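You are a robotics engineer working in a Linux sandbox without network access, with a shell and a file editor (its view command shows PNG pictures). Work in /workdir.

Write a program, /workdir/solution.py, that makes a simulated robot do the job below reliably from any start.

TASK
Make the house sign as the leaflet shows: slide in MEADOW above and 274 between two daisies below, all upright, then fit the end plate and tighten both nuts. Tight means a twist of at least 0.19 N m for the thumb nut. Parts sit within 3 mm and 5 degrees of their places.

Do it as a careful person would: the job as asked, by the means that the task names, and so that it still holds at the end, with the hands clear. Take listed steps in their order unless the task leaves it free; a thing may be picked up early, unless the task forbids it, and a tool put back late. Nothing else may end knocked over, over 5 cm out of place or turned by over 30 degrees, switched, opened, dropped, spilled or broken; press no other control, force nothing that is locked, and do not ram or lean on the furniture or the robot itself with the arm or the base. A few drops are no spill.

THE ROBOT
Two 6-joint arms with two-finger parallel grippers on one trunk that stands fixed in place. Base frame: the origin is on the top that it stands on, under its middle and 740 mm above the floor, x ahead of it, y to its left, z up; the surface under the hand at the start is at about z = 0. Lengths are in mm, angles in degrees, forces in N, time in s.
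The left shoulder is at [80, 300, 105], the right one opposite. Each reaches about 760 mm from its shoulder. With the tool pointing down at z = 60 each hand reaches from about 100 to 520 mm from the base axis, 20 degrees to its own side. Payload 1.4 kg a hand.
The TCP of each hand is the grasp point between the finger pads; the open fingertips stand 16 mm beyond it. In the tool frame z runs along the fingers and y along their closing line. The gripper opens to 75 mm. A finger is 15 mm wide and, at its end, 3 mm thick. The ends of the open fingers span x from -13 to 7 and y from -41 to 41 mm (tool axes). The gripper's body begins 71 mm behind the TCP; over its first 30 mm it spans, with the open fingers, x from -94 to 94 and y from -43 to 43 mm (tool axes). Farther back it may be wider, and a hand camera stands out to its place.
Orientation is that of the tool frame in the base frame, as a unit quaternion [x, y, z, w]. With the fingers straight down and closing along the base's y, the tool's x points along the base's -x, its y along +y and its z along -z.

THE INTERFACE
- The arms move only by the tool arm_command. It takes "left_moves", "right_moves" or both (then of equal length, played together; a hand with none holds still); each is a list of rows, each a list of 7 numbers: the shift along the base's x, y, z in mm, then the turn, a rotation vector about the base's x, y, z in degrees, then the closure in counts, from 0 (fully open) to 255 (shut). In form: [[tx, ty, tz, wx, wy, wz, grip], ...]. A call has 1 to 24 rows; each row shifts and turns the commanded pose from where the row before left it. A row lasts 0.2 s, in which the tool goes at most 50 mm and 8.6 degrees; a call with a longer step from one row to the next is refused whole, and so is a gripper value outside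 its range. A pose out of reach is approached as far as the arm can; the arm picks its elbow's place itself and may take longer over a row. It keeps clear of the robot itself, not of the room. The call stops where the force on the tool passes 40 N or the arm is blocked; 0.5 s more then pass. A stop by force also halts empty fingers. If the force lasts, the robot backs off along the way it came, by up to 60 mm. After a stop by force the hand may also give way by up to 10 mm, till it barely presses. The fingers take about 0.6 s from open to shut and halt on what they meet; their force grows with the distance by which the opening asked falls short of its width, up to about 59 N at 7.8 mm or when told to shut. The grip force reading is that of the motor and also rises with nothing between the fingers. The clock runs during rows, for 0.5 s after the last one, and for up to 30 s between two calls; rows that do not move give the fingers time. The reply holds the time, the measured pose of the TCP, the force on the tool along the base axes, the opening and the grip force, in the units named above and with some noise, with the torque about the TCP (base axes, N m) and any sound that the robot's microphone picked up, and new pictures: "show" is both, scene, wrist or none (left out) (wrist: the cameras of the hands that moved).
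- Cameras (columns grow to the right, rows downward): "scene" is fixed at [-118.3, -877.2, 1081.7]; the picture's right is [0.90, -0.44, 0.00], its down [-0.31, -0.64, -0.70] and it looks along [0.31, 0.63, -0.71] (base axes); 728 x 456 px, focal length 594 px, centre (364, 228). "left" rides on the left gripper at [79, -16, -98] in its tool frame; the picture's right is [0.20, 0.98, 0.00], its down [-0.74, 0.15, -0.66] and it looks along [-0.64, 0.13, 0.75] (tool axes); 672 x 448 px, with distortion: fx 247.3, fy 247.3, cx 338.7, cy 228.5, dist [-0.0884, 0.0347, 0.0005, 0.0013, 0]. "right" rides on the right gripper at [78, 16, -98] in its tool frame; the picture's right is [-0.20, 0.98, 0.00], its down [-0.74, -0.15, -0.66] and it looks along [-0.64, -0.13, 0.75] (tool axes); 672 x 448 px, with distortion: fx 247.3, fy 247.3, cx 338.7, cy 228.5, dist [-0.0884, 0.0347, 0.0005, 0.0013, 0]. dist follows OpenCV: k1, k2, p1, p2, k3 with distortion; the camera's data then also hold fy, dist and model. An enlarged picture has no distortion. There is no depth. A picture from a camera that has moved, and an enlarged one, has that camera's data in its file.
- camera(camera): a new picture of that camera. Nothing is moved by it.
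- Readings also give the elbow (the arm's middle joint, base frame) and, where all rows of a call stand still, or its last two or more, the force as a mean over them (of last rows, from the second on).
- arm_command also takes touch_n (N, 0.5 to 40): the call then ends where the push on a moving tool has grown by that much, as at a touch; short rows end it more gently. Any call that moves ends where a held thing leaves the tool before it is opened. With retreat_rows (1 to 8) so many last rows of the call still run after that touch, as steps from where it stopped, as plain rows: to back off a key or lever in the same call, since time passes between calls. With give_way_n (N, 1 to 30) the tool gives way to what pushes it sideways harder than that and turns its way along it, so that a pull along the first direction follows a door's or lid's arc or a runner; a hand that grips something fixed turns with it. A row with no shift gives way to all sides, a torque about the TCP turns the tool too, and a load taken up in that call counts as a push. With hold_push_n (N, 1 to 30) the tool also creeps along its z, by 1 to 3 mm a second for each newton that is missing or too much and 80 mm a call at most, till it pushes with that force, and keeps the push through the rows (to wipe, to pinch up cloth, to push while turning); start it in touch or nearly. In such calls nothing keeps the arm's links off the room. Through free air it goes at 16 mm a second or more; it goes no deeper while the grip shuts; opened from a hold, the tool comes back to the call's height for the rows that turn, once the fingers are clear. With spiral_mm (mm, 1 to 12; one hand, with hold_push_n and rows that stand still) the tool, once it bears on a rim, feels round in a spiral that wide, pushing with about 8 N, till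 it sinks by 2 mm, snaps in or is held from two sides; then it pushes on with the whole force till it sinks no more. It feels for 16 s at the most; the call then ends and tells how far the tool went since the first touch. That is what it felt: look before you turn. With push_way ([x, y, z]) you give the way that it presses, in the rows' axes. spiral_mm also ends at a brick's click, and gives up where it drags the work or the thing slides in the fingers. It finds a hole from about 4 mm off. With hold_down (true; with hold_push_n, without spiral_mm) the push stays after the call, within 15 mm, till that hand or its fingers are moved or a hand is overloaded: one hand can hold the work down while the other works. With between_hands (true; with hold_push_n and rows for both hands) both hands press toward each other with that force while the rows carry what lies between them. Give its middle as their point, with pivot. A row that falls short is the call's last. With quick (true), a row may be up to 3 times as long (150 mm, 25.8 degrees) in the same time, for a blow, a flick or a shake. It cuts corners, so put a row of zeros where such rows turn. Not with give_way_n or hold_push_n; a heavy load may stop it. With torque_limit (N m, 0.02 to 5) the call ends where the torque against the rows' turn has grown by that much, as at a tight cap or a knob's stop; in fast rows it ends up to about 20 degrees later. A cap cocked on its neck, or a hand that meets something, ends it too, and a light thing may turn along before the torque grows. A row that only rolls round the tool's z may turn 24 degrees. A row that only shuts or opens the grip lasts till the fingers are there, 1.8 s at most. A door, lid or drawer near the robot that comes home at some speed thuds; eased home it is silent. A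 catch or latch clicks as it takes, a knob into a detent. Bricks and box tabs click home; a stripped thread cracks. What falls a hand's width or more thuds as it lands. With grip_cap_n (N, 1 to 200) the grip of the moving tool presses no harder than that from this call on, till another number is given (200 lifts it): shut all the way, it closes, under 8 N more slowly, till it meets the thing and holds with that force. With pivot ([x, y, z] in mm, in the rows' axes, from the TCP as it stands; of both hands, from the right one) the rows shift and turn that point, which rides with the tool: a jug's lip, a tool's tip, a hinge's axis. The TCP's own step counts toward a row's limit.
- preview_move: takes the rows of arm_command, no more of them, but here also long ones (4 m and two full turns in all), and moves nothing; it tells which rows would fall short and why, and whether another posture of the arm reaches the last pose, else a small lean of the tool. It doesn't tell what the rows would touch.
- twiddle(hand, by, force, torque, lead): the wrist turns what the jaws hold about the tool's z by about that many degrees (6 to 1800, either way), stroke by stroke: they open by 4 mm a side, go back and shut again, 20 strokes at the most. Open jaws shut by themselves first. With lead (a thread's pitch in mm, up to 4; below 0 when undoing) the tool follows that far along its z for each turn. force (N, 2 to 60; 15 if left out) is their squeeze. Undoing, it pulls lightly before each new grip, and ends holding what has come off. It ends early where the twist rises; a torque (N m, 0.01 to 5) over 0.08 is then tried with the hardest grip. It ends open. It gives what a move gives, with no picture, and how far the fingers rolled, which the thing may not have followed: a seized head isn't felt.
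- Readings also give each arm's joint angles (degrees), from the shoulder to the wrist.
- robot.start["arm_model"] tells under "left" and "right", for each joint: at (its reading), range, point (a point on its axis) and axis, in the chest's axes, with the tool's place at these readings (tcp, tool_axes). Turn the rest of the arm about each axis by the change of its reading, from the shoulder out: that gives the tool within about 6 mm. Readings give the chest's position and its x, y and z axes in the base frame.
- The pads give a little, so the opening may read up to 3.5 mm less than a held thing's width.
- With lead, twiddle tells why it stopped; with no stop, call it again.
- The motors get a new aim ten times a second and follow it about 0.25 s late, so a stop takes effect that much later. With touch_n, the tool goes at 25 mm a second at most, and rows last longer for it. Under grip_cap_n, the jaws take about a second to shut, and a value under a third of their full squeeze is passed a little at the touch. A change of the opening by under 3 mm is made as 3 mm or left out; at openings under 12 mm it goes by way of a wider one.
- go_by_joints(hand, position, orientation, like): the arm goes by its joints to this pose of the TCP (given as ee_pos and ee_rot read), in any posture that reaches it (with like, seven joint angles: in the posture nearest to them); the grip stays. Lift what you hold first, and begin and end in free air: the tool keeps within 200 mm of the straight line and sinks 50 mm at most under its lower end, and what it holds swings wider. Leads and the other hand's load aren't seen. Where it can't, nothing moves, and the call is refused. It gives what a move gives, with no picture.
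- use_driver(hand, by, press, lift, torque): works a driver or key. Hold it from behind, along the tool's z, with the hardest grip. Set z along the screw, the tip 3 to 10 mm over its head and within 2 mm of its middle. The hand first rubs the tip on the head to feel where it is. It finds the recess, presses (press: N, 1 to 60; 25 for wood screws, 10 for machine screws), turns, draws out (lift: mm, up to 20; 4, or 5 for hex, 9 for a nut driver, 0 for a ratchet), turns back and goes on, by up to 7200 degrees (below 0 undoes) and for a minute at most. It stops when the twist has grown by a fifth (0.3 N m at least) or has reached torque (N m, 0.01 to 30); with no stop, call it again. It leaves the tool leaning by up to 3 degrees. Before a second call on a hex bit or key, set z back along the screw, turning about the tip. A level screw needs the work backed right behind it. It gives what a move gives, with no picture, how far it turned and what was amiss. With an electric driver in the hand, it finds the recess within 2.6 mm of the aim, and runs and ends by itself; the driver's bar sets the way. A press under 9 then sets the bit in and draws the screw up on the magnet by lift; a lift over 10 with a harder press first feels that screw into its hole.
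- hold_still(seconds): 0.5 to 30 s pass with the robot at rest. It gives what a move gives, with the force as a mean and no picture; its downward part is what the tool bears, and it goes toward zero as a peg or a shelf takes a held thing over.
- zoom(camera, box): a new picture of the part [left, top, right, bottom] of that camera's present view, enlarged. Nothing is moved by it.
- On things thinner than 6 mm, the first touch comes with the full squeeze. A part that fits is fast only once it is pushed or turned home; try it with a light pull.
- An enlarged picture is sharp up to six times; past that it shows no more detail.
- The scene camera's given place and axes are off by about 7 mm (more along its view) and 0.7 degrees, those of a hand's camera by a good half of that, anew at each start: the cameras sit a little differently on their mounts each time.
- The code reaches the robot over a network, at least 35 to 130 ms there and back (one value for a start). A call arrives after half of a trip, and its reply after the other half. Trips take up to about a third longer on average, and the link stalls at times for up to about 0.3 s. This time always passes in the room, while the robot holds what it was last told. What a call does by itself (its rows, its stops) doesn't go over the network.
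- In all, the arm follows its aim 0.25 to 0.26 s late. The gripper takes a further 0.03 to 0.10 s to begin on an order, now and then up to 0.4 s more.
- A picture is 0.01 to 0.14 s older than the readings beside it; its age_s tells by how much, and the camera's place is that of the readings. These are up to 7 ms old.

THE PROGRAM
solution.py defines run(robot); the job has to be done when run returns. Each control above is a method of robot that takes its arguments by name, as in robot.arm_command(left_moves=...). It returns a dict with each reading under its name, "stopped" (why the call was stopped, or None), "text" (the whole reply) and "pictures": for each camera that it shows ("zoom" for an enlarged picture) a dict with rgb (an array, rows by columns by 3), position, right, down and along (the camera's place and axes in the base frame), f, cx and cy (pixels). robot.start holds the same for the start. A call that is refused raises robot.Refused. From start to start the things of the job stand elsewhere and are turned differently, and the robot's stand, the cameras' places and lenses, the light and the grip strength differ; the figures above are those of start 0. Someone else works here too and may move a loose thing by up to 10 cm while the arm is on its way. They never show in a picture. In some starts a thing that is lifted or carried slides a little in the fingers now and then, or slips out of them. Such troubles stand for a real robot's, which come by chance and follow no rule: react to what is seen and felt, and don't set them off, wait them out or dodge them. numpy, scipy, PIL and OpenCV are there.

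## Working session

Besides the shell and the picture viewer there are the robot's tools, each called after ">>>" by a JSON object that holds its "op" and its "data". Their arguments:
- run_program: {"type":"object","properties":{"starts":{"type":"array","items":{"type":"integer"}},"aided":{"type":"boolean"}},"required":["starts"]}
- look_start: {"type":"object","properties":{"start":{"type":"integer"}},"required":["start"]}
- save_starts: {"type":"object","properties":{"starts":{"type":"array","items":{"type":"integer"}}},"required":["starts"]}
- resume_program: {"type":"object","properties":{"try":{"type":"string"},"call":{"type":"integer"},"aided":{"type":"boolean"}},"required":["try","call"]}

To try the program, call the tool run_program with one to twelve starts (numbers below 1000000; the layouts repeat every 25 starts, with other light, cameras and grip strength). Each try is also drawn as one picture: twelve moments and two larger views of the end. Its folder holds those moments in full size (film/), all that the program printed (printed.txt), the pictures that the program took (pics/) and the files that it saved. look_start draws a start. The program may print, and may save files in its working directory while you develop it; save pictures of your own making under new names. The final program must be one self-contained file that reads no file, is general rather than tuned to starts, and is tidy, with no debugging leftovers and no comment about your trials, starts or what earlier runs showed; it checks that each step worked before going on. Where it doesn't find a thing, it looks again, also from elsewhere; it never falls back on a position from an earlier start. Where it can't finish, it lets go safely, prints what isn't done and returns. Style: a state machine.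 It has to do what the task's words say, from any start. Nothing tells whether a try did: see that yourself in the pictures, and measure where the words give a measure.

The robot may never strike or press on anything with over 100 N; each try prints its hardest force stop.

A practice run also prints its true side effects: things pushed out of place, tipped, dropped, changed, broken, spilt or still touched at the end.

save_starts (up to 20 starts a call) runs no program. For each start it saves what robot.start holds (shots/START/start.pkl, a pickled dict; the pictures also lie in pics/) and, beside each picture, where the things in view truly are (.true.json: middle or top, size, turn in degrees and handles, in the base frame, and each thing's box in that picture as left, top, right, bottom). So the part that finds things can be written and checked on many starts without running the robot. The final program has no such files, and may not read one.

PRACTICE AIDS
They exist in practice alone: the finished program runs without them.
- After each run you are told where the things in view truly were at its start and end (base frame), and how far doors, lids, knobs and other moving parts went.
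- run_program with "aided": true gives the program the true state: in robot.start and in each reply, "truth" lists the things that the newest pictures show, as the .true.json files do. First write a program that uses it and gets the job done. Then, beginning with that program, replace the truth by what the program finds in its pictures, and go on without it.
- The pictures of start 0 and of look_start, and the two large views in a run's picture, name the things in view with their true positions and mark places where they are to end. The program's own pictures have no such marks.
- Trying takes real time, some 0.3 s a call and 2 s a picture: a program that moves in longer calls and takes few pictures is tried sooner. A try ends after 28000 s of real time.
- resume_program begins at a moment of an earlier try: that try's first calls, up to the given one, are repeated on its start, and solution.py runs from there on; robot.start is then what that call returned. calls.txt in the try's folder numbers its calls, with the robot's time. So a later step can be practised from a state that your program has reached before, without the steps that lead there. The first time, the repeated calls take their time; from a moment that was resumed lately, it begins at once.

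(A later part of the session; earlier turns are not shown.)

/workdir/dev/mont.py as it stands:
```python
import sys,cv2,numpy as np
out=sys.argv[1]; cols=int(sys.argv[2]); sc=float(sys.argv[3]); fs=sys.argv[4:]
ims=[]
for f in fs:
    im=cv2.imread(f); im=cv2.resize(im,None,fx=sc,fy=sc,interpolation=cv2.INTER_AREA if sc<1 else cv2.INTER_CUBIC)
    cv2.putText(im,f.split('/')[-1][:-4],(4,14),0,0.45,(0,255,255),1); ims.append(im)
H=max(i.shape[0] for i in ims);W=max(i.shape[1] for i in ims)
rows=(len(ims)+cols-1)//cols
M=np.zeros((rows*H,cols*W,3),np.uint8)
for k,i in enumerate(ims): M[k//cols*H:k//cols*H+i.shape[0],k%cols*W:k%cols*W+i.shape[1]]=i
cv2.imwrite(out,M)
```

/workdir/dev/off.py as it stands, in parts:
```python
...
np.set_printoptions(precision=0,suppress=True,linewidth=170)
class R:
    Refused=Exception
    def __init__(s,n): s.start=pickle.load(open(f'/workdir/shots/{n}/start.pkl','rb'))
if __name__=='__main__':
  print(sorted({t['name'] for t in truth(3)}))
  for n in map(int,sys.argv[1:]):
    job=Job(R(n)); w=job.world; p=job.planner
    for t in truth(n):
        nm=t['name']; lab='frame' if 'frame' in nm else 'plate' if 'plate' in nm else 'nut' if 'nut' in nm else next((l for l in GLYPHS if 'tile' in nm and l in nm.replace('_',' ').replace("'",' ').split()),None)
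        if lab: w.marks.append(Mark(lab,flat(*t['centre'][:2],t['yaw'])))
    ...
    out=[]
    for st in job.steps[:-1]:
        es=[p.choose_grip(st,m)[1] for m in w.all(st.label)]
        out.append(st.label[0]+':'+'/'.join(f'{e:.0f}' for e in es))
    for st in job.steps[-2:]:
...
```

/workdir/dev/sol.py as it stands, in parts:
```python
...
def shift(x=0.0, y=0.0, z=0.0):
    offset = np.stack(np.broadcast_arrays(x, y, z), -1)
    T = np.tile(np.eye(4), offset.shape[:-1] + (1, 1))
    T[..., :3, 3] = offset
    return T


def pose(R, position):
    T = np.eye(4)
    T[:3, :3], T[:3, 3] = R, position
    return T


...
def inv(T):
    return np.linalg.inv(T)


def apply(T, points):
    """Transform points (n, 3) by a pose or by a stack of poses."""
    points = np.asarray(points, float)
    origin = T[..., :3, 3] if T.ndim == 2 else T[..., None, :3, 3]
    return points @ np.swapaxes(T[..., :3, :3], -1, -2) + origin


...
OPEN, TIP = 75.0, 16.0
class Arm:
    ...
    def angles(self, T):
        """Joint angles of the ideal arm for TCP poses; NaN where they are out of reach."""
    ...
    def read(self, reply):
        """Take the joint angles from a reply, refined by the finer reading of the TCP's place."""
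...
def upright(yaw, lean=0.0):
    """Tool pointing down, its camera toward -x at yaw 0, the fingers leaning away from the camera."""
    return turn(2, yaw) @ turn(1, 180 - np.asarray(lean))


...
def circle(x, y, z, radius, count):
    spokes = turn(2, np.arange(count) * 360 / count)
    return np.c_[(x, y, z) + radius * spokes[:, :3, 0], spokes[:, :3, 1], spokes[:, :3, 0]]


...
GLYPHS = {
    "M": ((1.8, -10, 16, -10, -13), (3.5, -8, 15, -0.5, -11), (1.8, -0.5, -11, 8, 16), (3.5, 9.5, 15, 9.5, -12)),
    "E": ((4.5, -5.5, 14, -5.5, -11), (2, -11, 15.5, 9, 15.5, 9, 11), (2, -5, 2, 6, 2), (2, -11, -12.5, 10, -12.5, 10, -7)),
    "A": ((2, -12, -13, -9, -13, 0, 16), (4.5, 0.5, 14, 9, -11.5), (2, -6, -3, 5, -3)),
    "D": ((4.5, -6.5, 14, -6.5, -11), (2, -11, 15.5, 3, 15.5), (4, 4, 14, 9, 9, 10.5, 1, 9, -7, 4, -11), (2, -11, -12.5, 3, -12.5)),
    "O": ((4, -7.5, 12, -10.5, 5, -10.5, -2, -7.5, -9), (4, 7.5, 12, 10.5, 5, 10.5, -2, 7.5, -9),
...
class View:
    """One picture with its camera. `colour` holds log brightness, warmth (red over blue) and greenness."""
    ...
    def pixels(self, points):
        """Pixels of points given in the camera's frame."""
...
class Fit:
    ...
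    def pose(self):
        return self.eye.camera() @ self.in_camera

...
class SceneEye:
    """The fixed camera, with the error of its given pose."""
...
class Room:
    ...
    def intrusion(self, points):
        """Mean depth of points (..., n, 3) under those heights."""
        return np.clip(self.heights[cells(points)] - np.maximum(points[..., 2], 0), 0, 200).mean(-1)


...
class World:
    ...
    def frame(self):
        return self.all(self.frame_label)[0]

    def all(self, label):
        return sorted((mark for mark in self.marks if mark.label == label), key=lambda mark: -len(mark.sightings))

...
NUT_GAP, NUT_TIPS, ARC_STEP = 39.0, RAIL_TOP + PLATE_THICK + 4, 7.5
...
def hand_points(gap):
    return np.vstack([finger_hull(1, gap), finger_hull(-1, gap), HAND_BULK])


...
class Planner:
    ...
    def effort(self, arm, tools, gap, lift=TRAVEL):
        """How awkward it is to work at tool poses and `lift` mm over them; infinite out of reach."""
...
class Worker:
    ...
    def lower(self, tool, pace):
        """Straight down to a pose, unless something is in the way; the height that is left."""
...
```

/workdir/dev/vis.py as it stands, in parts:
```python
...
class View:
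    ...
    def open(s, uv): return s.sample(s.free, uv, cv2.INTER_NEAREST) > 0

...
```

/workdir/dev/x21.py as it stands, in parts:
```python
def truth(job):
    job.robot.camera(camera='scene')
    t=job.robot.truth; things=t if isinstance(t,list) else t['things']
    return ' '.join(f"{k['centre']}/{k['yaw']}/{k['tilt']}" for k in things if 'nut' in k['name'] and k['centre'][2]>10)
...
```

```bash
cd /workdir; python - <<'EOF'
s=open('dev/off.py').read()
s=s.replace("next((l for l in GLYPHS if 'tile' in nm and l in nm.replace('_',' ').replace(\"'\",' ').split()),None)","LAB.get(nm)")
s=s.replace("class R:","LAB={'daisy tile':'daisy',**{f'letter {c.lower()} tile':c for c in 'MEADOW'},**{f'number {w} tile':c for w,c in (('two','2'),('four','4'),('five','5'),('seven','7'))}}\nclass R:")
s=s.replace('''if __name__=='__main__':
  print(sorted({t['name'] for t in truth(3)}))
  for n in map(int,sys.argv[1:]):
    job=Job''','''def make(n):
    job=Job''').replace('''    out=[]
''','''    return job,w,p
if __name__=='__main__':
  for n in map(int,sys.argv[1:]):
    job,w,p=make(n); out=[]
''').replace("job.steps[:-1]:","job.steps[:10]+job.steps[11:-1]:").replace("'/'.join(f'{e:.0f}' for e in es)","'/'.join(f'{e:.0f}'+(str(m.pose[:2,3]) if e>15 else '') for e,m in zip(es,w.all(st.label)))")
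open('dev/off.py','w').write(s)
EOF
python dev/off.py $(seq 0 24) | cut -c1-170; cat > dev/g30.py <<'EOF'
from off import *
np.set_printoptions(precision=1,suppress=True,linewidth=190)
for n in (24,7,0,6):
    job,w,p=make(n)
    for st in job.steps[-2:]:
        foot=w.frame.pose@shift(*st.laid[:2,3]); print(n,'foot',foot[:2,3],[a.base for a in w.arms])
        if n not in (24,7) or st is job.steps[-1]: continue
        for a in w.arms:
            yaws=-np.arange(0,360,15); tools=shift(*foot[:3,3])@upright(yaws)@shift(z=-TIP-NUT_TIPS)
            e=p.effort(a,tools,NUT_GAP,0); i=w.room.intrusion(apply(tools,hand_points(NUT_GAP)))
            print(a.name,'e',e); print('  i',i); print('  q',a.angles(tools)[::3].round().astype(int).tolist())
EOF
cd dev; python g30.py
```

```text
0 M:2 E:1 A:0 D:3 O:0 W:0 d:0/3 2:0 7:4 4:1 p:0 n:1/0 arc 90/90 arc 105/105
1 M:1 E:0 A:3 D:0 O:0 W:4 d:4/1 2:0 7:0 4:4 p:0 n:1/1 arc 240/0 arc 255/52
2 M:0 E:2 A:0 D:4 O:4 W:1 d:0/1 2:0 7:1 4:0 p:0 n:4/4 arc 67/240 arc 240/247
3 M:4 E:3 A:3 D:3 O:2 W:1 d:0/3 2:3 7:0 4:4 p:0 n:0/4 arc 255/0 arc 240/0
4 M:1 E:3 A:4 D:2 O:0 W:3 d:inf[549. 674.]/5 2:1 7:4 4:0 p:0 n:1/1 arc 247/0 arc 247/0
5 M:3 E:1 A:3 D:0 O:0 W:0 d:1/0 2:3 7:3 4:3 p:0 n:1/5 arc 247/52 arc 247/240
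6 M:0 E:1 A:1 D:0 O:0 W:1 d:3/0 2:3 7:3 4:3 p:1 n:1/0 arc 67/67 arc 90/90
7 M:3 E:4 A:4 D:1 O:5 W:3 d:1/3 2:3 7:1 4:6 p:3 n:1/1 arc 67/60 arc 262/22
8 M:0 E:3 A:0 D:3 O:1 W:0 d:0 2:3 7:0 4:0 p:0 n:1/2 arc 240/15 arc 247/240
9 M:3 E:1 A:3 D:4 O:0 W:0 d:8/0 2:2 7:0 4:3 p:0 n:1/2 arc 240/15 arc 247/240
10 M:0 E:7 A:0 D:3 O:0 W: d:0/0 2:0 7:inf[545. 721.] 4:0 p:0 n:2/0 arc 255/0 arc 247/0
11 M:0 E:2 A:1 D:3 O:3 W:3 d:7/0 2:0 7:0 4:7 p:0 n:2/1 arc 247/0 arc 247/0
12 M:0 E:9 A:8 D:3 O:inf[742. 140.] W:4 d:inf[757.  14.]/2 2:0 7:inf[ 722. -302.] 4:5 p:inf[ 390. -192.] n:3/3 arc 247/0 arc 240/0
13 M:0 E:0 A:0 D:0 O:4 W:0 d:2/0 2:4 7:3 4:0 p:0 n:1/3 arc 240/7 arc 247/240
14 M:1 E:7 A:3 D:0 O:3 W:0 d:2/0 2:0 7: 4:1 p:0 n:2/5 arc 240/7 arc 247/247
15 M:3 E:0 A:1 D:3 O:1 W:1 d:2/0 2:0 7:8 4:4 p:1 n:4/1 arc 0/247 arc 97/247
16 M:0 E:0 A:1 D:0 O:0 W:0 d:0/0 2:3 7:0 4:0 p:0 n:1/5 arc 90/67 arc 247/240
17 M:0 E:3 A:2 D:0 O:3 W:0 d:1/0 2:1 7:1 4:0 p:1 n:4/0 arc 0/240 arc 37/247
18 M:3 E:3 A:0 D:1 O:0 W:0 d:0/0 2:0 7:3 4:2 p:0 n:3/0 arc 37/240 arc 247/247
19 M:0 E:7 A:0 D:0 O:1 W:0 d:1/3 2:4 7:7 4:5 p:0 n:1/1 arc 247/0 arc 255/0
20 M:1 E:0 A:inf[620. 601.] D:3 O:1 W:3 d:0 2:1 7:1 4:inf[640.   3.] p:0 n:1/1 arc 240/0 arc 247/0
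21 M:3 E:0 A:1 D:0 O:0 W:0 d:2/0 2:1 7:0 4:0 p:0 n:1/0 arc 90/240 arc 240/240
22 M:1 E: A:3 D:4 O:1 W:0 d:0/3 2:3 7:3 4:0 p:0 n:1/2 arc 240/7 arc 247/247
23 M: E:5 A:1 D:3 O:2 W:1 d:2/3 2:0 7:3 4:0 p:0 n:4/0 arc 0/247 arc 30/255
24 M:5 E:5 A:5 D:2 O:2 W:2 d:4/3 2:3 7:3 4:3 p:2 n:2/1 arc 30/22 arc 262/52
24 foot [98.6 42.3] [array([ 60., 300., 105.]), array([  60., -300.,  105.])]
left e [ 3.4  3.3  1.7  0.   0.   0.   2.4  6.2  7.   7.8 10.   7.9  8.   7.2  inf  inf  inf  inf  inf  inf  inf  inf  5.1  5. ]
  i [10.8 10.8  5.4  0.   0.   0.   8.1 20.5 23.2 25.9 32.9 25.9 25.9 23.2 20.5  8.1  0.   2.7  2.7  5.4 10.8 10.8 16.2 16.2]
  q [[-72, 3, 120, 57, 0, -72], [-76, 8, 114, 58, 0, -31], [-83, 10, 112, 58, 0, 7], [-89, 7, 116, 57, 0, 46], [-91, 0, 123, 57, 0, 89], [-88, -7, 129, 58, 0, 137], [-80, -9, 131, 58, 0, -170], [-73, -5, 127, 57, 0, -118]]
right e [3.4 3.4 1.9 inf inf inf inf inf inf inf inf 8.  8.  7.1 6.2 2.5 0.  0.8 0.8 1.6 3.3 3.3 4.9 5. ]
  i [10.8 10.8  5.4  0.   0.   0.   8.1 20.5 23.2 25.9 32.9 25.9 25.9 23.2 20.5  8.1  0.   2.7  2.7  5.4 10.8 10.8 16.2 16.2]
  q [[76, 20, 100, 61, 0, 76], [77, 13, 109, 59, 0, 122], [83, 9, 113, 58, 0, 173], [89, 11, 111, 58, 0, -136], [91, 18, 102, 60, 0, -89], [89, 24, 93, 63, 0, -46], [84, 27, 89, 64, 0, -6], [79, 26, 91, 63, 0, 34]]
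24 foot [131.2 173.1] [array([ 60., 300., 105.]), array([  60., -300.,  105.])]
7 foot [94.3 64.6] [array([ 60., 300., 105.]), array([  60., -300.,  105.])]
left e [3.4 0.1 0.  0.  0.  0.  5.3 6.2 6.2 5.4 8.3 6.3 7.1 6.4 inf inf inf inf inf inf inf inf 3.5 3.4]
  i [10.8  0.   0.   0.   0.   0.  17.8 20.5 20.5 17.8 27.5 20.5 23.2 20.5  2.7  0.   0.   0.   0.  10.8 10.8 10.8 10.8 10.8]
  q [[-72, -2, 125, 57, 0, -72], [-76, 3, 119, 57, 0, -31], [-83, 5, 118, 57, 0, 7], [-89, 2, 121, 57, 0, 46], [-92, -5, 128, 57, 0, 88], [-89, -12, 134, 58, 0, 136], [-80, -15, 136, 59, 0, -170], [-72, -10, 132, 58, 0, -117]]
right e [3.5 0.3 0.6 inf inf inf inf inf inf inf inf 6.5 7.2 6.4 1.  0.1 0.1 0.1 0.1 3.3 3.3 3.4 3.4 3.4]
  i [10.8  0.   0.   0.   0.   0.  17.8 20.5 20.5 17.8 27.5 20.5 23.2 20.5  2.7  0.   0.   0.   0.  10.8 10.8 10.8 10.8 10.8]
  q [[78, 24, 93, 62, 0, 78], [79, 17, 103, 60, 0, 124], [84, 14, 108, 59, 0, 174], [89, 16, 105, 59, 0, -136], [92, 22, 96, 62, 0, -88], [90, 29, 86, 65, 0, -45], [85, 32, 81, 67, 0, -5], [81, 30, 84, 66, 0, 36]]
7 foot [144.8 189.6] [array([ 60., 300., 105.]), array([  60., -300.,  105.])]
0 foot [127.  -54.4] [array([ 60., 300., 105.]), array([  60., -300.,  105.])]
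0 foot [127.   80.4] [array([ 60., 300., 105.]), array([  60., -300.,  105.])]
6 foot [106.  -43.4] [array([ 60., 300., 105.]), array([  60., -300.,  105.])]
6 foot [96.6 91.1] [array([ 60., 300., 105.]), array([  60., -300.,  105.])]
```

```bash
cd /workdir; ls shots/24/pics; python dev/mont.py tmp/a.png 2 1.3 shots/24/pics/*scene.png shots/12/pics/*scene.png shots/20/pics/*scene.png shots/10/pics/*scene.png; python dev/lay.py
```

```text
000_left.json
000_left.png
000_left.true.json
000_right.json
000_right.png
000_right.true.json
000_scene.json
000_scene.png
000_scene.true.json
```

View /workdir/tmp/a.png

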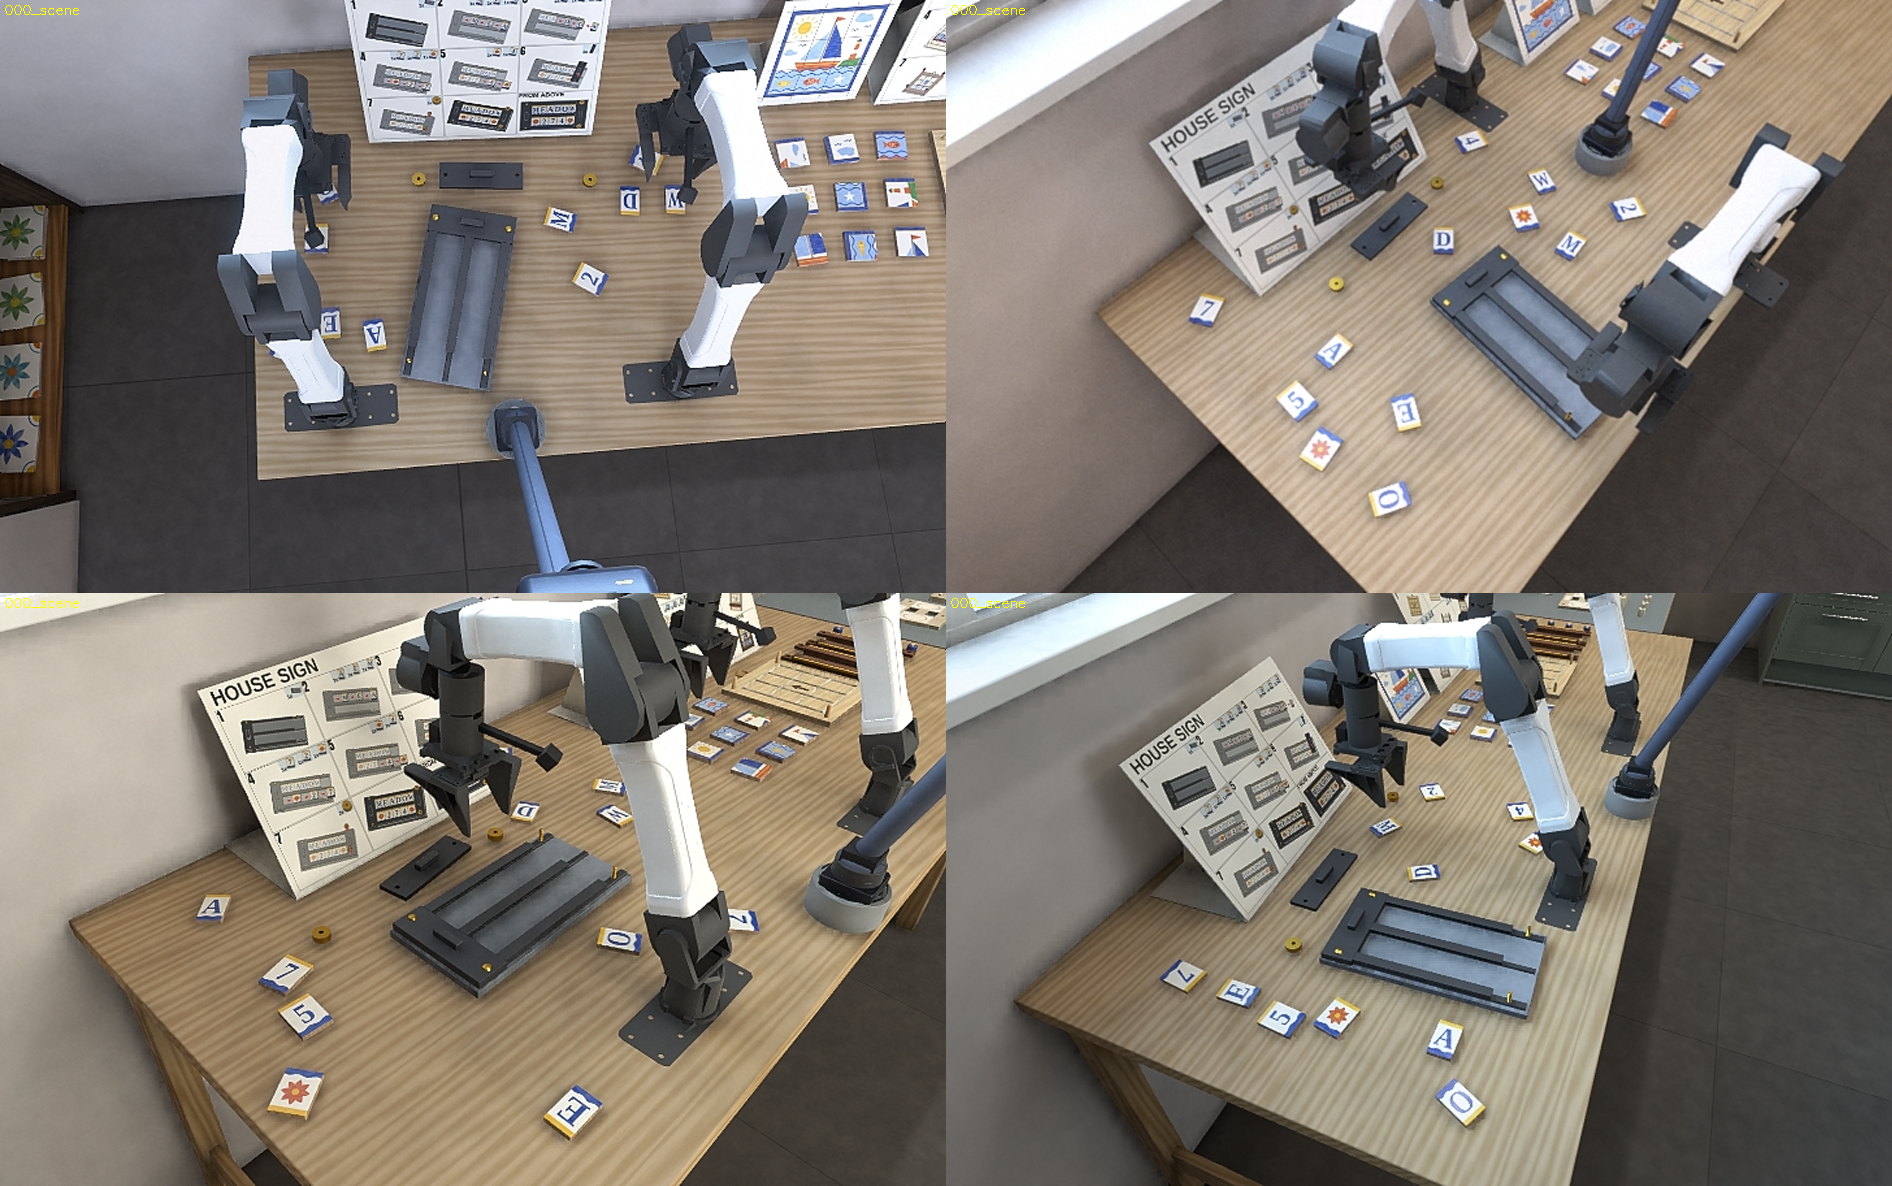

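View /workdir/tmp/b.png

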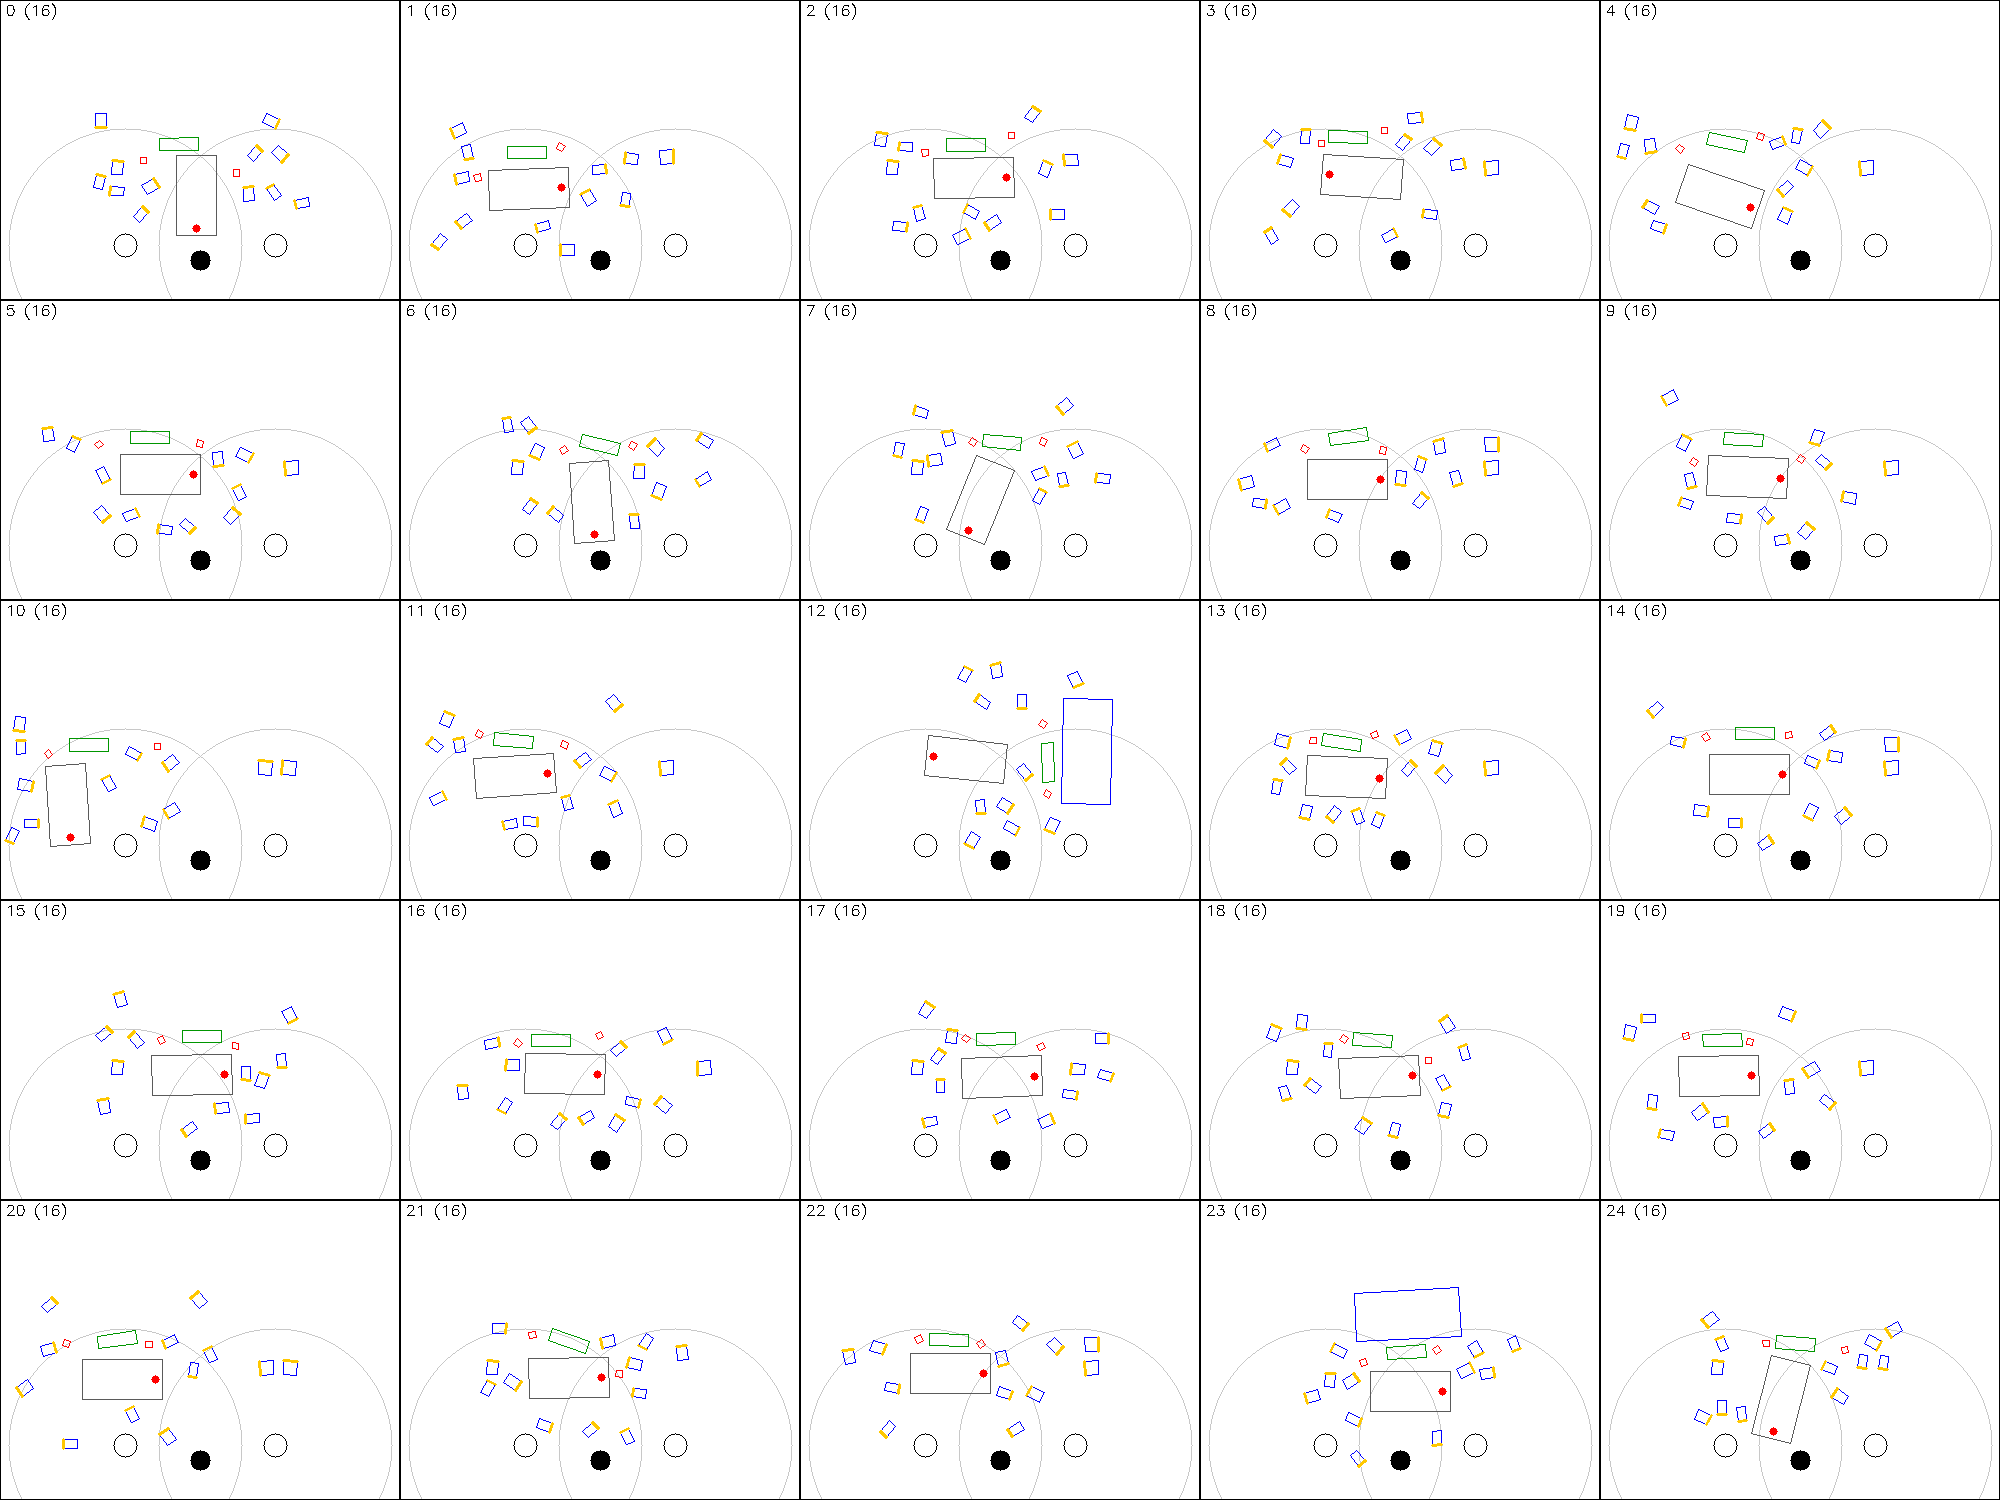

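```bash
cd /workdir; cat > dev/g31.py <<'EOF'
from off import *
ims=[]
for n in (20,12,10,3,8,15):
    st=R(n).start; pic=st['pictures']['scene']; v=View(pic,SceneEye(pic)); C=inv(v.camera)
    S=4; im=cv2.resize(np.asarray(pic['rgb'])[:,:,::-1],None,fx=S,fy=S,interpolation=cv2.INTER_CUBIC)
    for r,z in ((50,0),(50,40),(40,70),(30,110),(20,150),(20,250),(20,350)):
        uv=(v.pixels(apply(C,circle(0,0,z,r,40)[:,:3]))+.5)*S-.5
        cv2.polylines(im,[uv.astype(np.int32)],True,(0,0,255),1)
    c=((v.pixels(apply(C,[[0,0,130]]))[0]+.5)*S).astype(int)
    im=cv2.copyMakeBorder(im,400,400,400,400,0); ims.append(im[c[1]+50:c[1]+750,c[0]+130:c[0]+670] if 0<c[0]<728*S and 0<c[1]<456*S else np.zeros((700,540,3),np.uint8))
cv2.imwrite('/workdir/tmp/a.png',np.vstack([np.hstack(ims[:3]),np.hstack(ims[3:])]))
EOF
cd dev; python g31.py; (while true; do free -m | awk 'NR==2{print $3}'; sleep 15; done > /workdir/tmp/mem.txt 2>&1 &)
```

```text
(no output)
```

View /workdir/tmp/a.png

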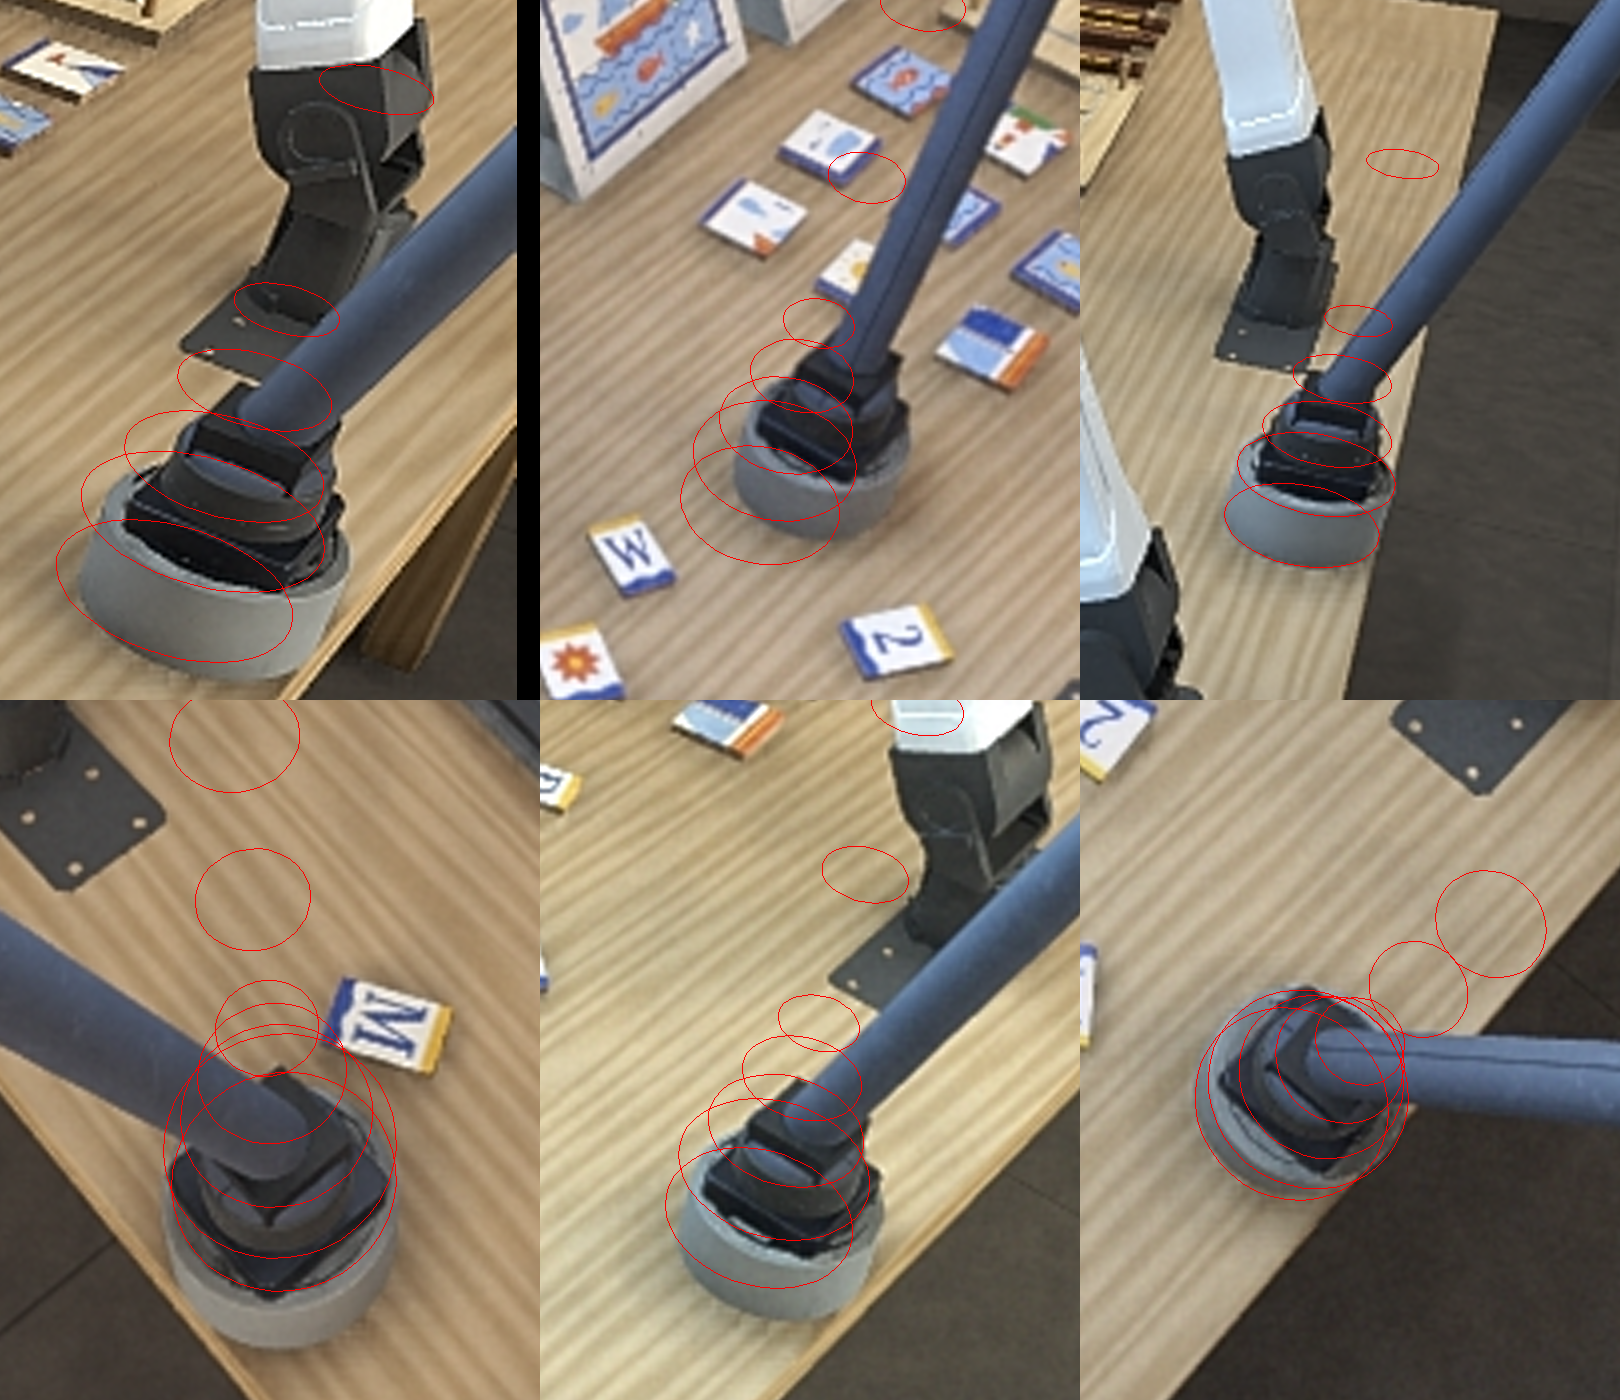

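>>> {"op": "run_program", "data": {"starts": [18,5,2,0]}}

```text
start 18: the program ran to its end; ended at 1244 s after 808 calls; force stops 0; side effects: none; picture: runs/022_start18/film.png
truly, at the start (base frame, mm): slate sign frame middle [333.0, 82.0, 19.0], turned -88.0 degrees; letter m tile middle [309.0, -172.0, 4.0], turned 117.0 degrees; letter e tile middle [268.0, 461.0, 4.0], turned 109.0 degrees; letter a tile middle [439.0, 288.0, 4.0], turned -95.0 degrees; letter d tile middle [119.0, 21.0, 4.0], turned 76.0 degrees; letter o tile middle [295.0, 348.0, 4.0], turned -37.0 degrees; letter w tile middle [429.0, -258.0, 4.0], turned -73.0 degrees; daisy tile middle [508.0, 504.0, 4.0], turned -111.0 degrees; number two tile middle [135.0, 148.0, 4.0], turned -126.0 degrees; number seven tile middle [552.0, 392.0, 4.0], turned 85.0 degrees; number four tile middle [200.0, -180.0, 4.0], turned 79.0 degrees; daisy tile middle [542.0, -189.0, 4.0], turned -56.0 degrees; end plate middle [479.0, 110.0, 10.0], turned -3.0 degrees; thumb nut middle [484.0, 224.0, 7.0], turned 137.0 degrees; thumb nut middle [398.0, -114.0, 7.0], turned -85.0 degrees; number five tile middle [369.0, 430.0, 4.0], turned -94.0 degrees
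truly, at the end (base frame, mm): slate sign frame middle [333.0, 82.0, 19.0], turned -88.0 degrees; letter m tile middle [363.0, 171.0, 18.0], turned -88.0 degrees; letter e tile middle [365.0, 136.0, 18.0], turned -88.0 degrees; letter a tile middle [366.0, 102.0, 18.0], turned -88.0 degrees; letter d tile middle [367.0, 67.0, 18.0], turned -88.0 degrees; letter o tile middle [368.0, 32.0, 18.0], turned -88.0 degrees; letter w tile middle [369.0, -3.0, 18.0], turned -88.0 degrees; daisy tile middle [303.0, -2.0, 18.0], turned -88.0 degrees; number two tile middle [299.0, 124.0, 18.0], turned -88.0 degrees; number seven tile middle [300.0, 82.0, 18.0], turned -88.0 degrees; number four tile middle [302.0, 40.0, 18.0], turned -88.0 degrees; daisy tile middle [297.0, 165.0, 18.0], turned -88.0 degrees; end plate middle [338.0, -49.0, 28.0], turned 92.0 degrees; thumb nut middle [271.0, -51.0, 32.0], turned -108.0 degrees; thumb nut middle [404.0, -47.0, 32.0], turned -23.0 degrees; goldfish picture tile middle [274.0, -561.0, 5.0], turned 177.0 degrees
The sign is assembled and both nuts are tight.

start 5: the program ran to its end; ended at 222 s after 135 calls; force stops 0; side effects: none; picture: runs/022_start5/film.png
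truly, at the start (base frame, mm): slate sign frame middle [343.0, 158.0, 19.0], turned -90.0 degrees; letter m tile middle [121.0, 140.0, 4.0], turned -7.0 degrees; letter e tile middle [180.0, 276.0, 4.0], turned -156.0 degrees; letter a tile middle [340.0, 388.0, 4.0], turned 118.0 degrees; letter d tile middle [270.0, -158.0, 4.0], turned -63.0 degrees; letter o tile middle [463.0, 505.0, 4.0], turned -114.0 degrees; letter w tile middle [136.0, 50.0, 4.0], turned 137.0 degrees; daisy tile middle [502.0, 607.0, 4.0], turned -83.0 degrees; number two tile middle [404.0, -72.0, 4.0], turned 96.0 degrees; number seven tile middle [185.0, 393.0, 4.0], turned 131.0 degrees; number four tile middle [420.0, -178.0, 4.0], turned 153.0 degrees; daisy tile middle [176.0, -127.0, 4.0], turned -135.0 degrees; end plate middle [490.0, 202.0, 10.0], turned 0.0 degrees; thumb nut middle [462.0, 404.0, 7.0], turned 130.0 degrees; thumb nut middle [465.0, 0.0, 7.0], turned 76.0 degrees; sun picture tile middle [368.0, -367.0, 5.0], turned 2.0 degrees
truly, at the end (base frame, mm): slate sign frame middle [343.0, 158.0, 19.0], turned -90.0 degrees; letter e tile middle [180.0, 276.0, 4.0], turned -156.0 degrees; letter a tile middle [340.0, 388.0, 4.0], turned 118.0 degrees; letter d tile middle [270.0, -158.0, 4.0], turned -63.0 degrees; letter o tile middle [463.0, 505.0, 4.0], turned -114.0 degrees; letter w tile middle [136.0, 50.0, 4.0], turned 137.0 degrees; daisy tile middle [502.0, 607.0, 4.0], turned -83.0 degrees; number two tile middle [404.0, -72.0, 4.0], turned 96.0 degrees; number seven tile middle [185.0, 393.0, 4.0], turned 131.0 degrees; daisy tile middle [176.0, -127.0, 4.0], turned -135.0 degrees; end plate middle [490.0, 202.0, 10.0], turned 0.0 degrees; thumb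 nut middle [462.0, 404.0, 7.0], turned 130.0 degrees; pennant picture tile middle [274.0, -555.0, 5.0], turned -94.0 degrees; goldfish picture tile middle [274.0, -461.0, 5.0], turned 177.0 degrees; lighthouse picture tile middle [368.0, -555.0, 5.0], turned -4.0 degrees; starfish picture tile middle [368.0, -461.0, 5.0], turned -93.0 degrees
Stopped, since it found no way there; nothing moved. Not in place: the E tile, the A tile, the D tile, the O tile, the W tile, the daisy tile, the 2 tile, the 7 tile, the 4 tile, the daisy tile, the end plate, a thumb nut, a thumb nut

start 2: the program ran to its end; ended at 1496 s after 951 calls; force stops 0; side effects: none; picture: runs/022_start2/film.png
truly, at the start (base frame, mm): slate sign frame middle [329.0, 104.0, 19.0], turned -89.0 degrees; letter m tile middle [150.0, 28.0, 4.0], turned 35.0 degrees; letter e tile middle [187.0, 323.0, 4.0], turned -75.0 degrees; letter a tile middle [453.0, 377.0, 4.0], turned -3.0 degrees; letter d tile middle [581.0, -130.0, 4.0], turned -125.0 degrees; letter o tile middle [134.0, 400.0, 4.0], turned 176.0 degrees; letter w tile middle [192.0, 114.0, 4.0], turned -27.0 degrees; daisy tile middle [482.0, 476.0, 4.0], turned -97.0 degrees; number two tile middle [364.0, -182.0, 4.0], turned -112.0 degrees; number seven tile middle [93.0, 154.0, 4.0], turned -153.0 degrees; number four tile middle [400.0, -284.0, 4.0], turned 2.0 degrees; daisy tile middle [182.0, -230.0, 4.0], turned 1.0 degrees; end plate middle [461.0, 135.0, 10.0], turned 0.0 degrees; thumb nut middle [429.0, 299.0, 7.0], turned -84.0 degrees; thumb nut middle [497.0, -47.0, 7.0], turned -89.0 degrees; number five tile middle [369.0, 430.0, 4.0], turned -94.0 degrees
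truly, at the end (base frame, mm): slate sign frame middle [329.0, 104.0, 19.0], turned -89.0 degrees; letter a tile middle [362.0, 123.0, 18.0], turned -89.0 degrees; daisy tile middle [294.0, 188.0, 18.0], turned -89.0 degrees; number two tile middle [296.0, 146.0, 18.0], turned -89.0 degrees; number four tile middle [297.0, 62.0, 18.0], turned -89.0 degrees; daisy tile middle [298.0, 20.0, 18.0], turned -89.0 degrees; end plate middle [331.0, -27.0, 28.0], turned 91.0 degrees; thumb nut middle [265.0, -29.0, 32.0], turned -133.0 degrees; sail picture tile middle [274.0, -467.0, 5.0], turned -85.0 degrees; goldfish picture tile middle [274.0, -561.0, 5.0], turned 177.0 degrees; sun picture tile middle [368.0, -467.0, 5.0], turned 2.0 degrees; starfish picture tile middle [368.0, -561.0, 5.0], turned -93.0 degrees; pennant picture tile middle [274.0, -655.0, 5.0], turned -94.0 degrees; number five tile middle [369.0, 430.0, 4.0], turned -94.0 degrees; lighthouse picture tile middle [368.0, -655.0, 5.0], turned -4.0 degrees; cloud picture tile middle [462.0, -467.0, 5.0], turned -177.0 degrees
The sign is assembled and both nuts are tight.

start 0: the program ran to its end; ended at 1273 s after 942 calls; force stops 0; side effects: none; picture: runs/022_start0/film.png
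truly, at the start (base frame, mm): slate sign frame middle [258.0, 13.0, 19.0], turned -180.0 degrees; letter m tile middle [425.0, -220.0, 4.0], turned -133.0 degrees; letter e tile middle [183.0, 236.0, 4.0], turned -132.0 degrees; letter a tile middle [275.0, 332.0, 4.0], turned -2.0 degrees; letter d tile middle [271.0, -296.0, 4.0], turned -57.0 degrees; letter o tile middle [311.0, 402.0, 4.0], turned -103.0 degrees; letter w tile middle [227.0, -409.0, 4.0], turned 10.0 degrees; daisy tile middle [293.0, 198.0, 4.0], turned -149.0 degrees; number two tile middle [425.0, -320.0, 4.0], turned 136.0 degrees; number seven tile middle [557.0, 396.0, 4.0], turned 90.0 degrees; number four tile middle [556.0, -284.0, 4.0], turned 155.0 degrees; daisy tile middle [264.0, -195.0, 4.0], turned -87.0 degrees; end plate middle [463.0, 84.0, 10.0], turned 1.0 degrees; thumb nut middle [399.0, 227.0, 7.0], turned 91.0 degrees; thumb nut middle [348.0, -146.0, 7.0], turned -90.0 degrees; number five tile middle [369.0, 330.0, 4.0], turned -94.0 degrees
truly, at the end (base frame, mm): slate sign frame middle [258.0, 13.0, 19.0], turned -180.0 degrees; letter m tile middle [346.0, -19.0, 18.0], turned -180.0 degrees; letter e tile middle [311.0, -19.0, 18.0], turned -180.0 degrees; letter a tile middle [276.0, -19.0, 18.0], turned -180.0 degrees; letter d tile middle [241.0, -20.0, 18.0], turned -180.0 degrees; letter o tile middle [207.0, -19.0, 18.0], turned -180.0 degrees; letter w tile middle [172.0, -19.0, 18.0], turned -180.0 degrees; daisy tile middle [342.0, 47.0, 18.0], turned -180.0 degrees; number two tile middle [300.0, 47.0, 18.0], turned -180.0 degrees; number seven tile middle [259.0, 47.0, 18.0], turned -180.0 degrees; number four tile middle [217.0, 47.0, 18.0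], turned -180.0 degrees; daisy tile middle [175.0, 46.0, 18.0], turned -180.0 degrees; end plate middle [127.0, 12.0, 28.0], turned 0.0 degrees; thumb nut middle [399.0, 227.0, 7.0], turned 91.0 degrees; sail picture tile middle [274.0, -567.0, 5.0], turned -85.0 degrees; number five tile middle [369.0, 330.0, 4.0], turned -94.0 degrees
Stopped, since the fingers missed the end plate. Not in place: the end plate, a thumb nut, a thumb nut
```

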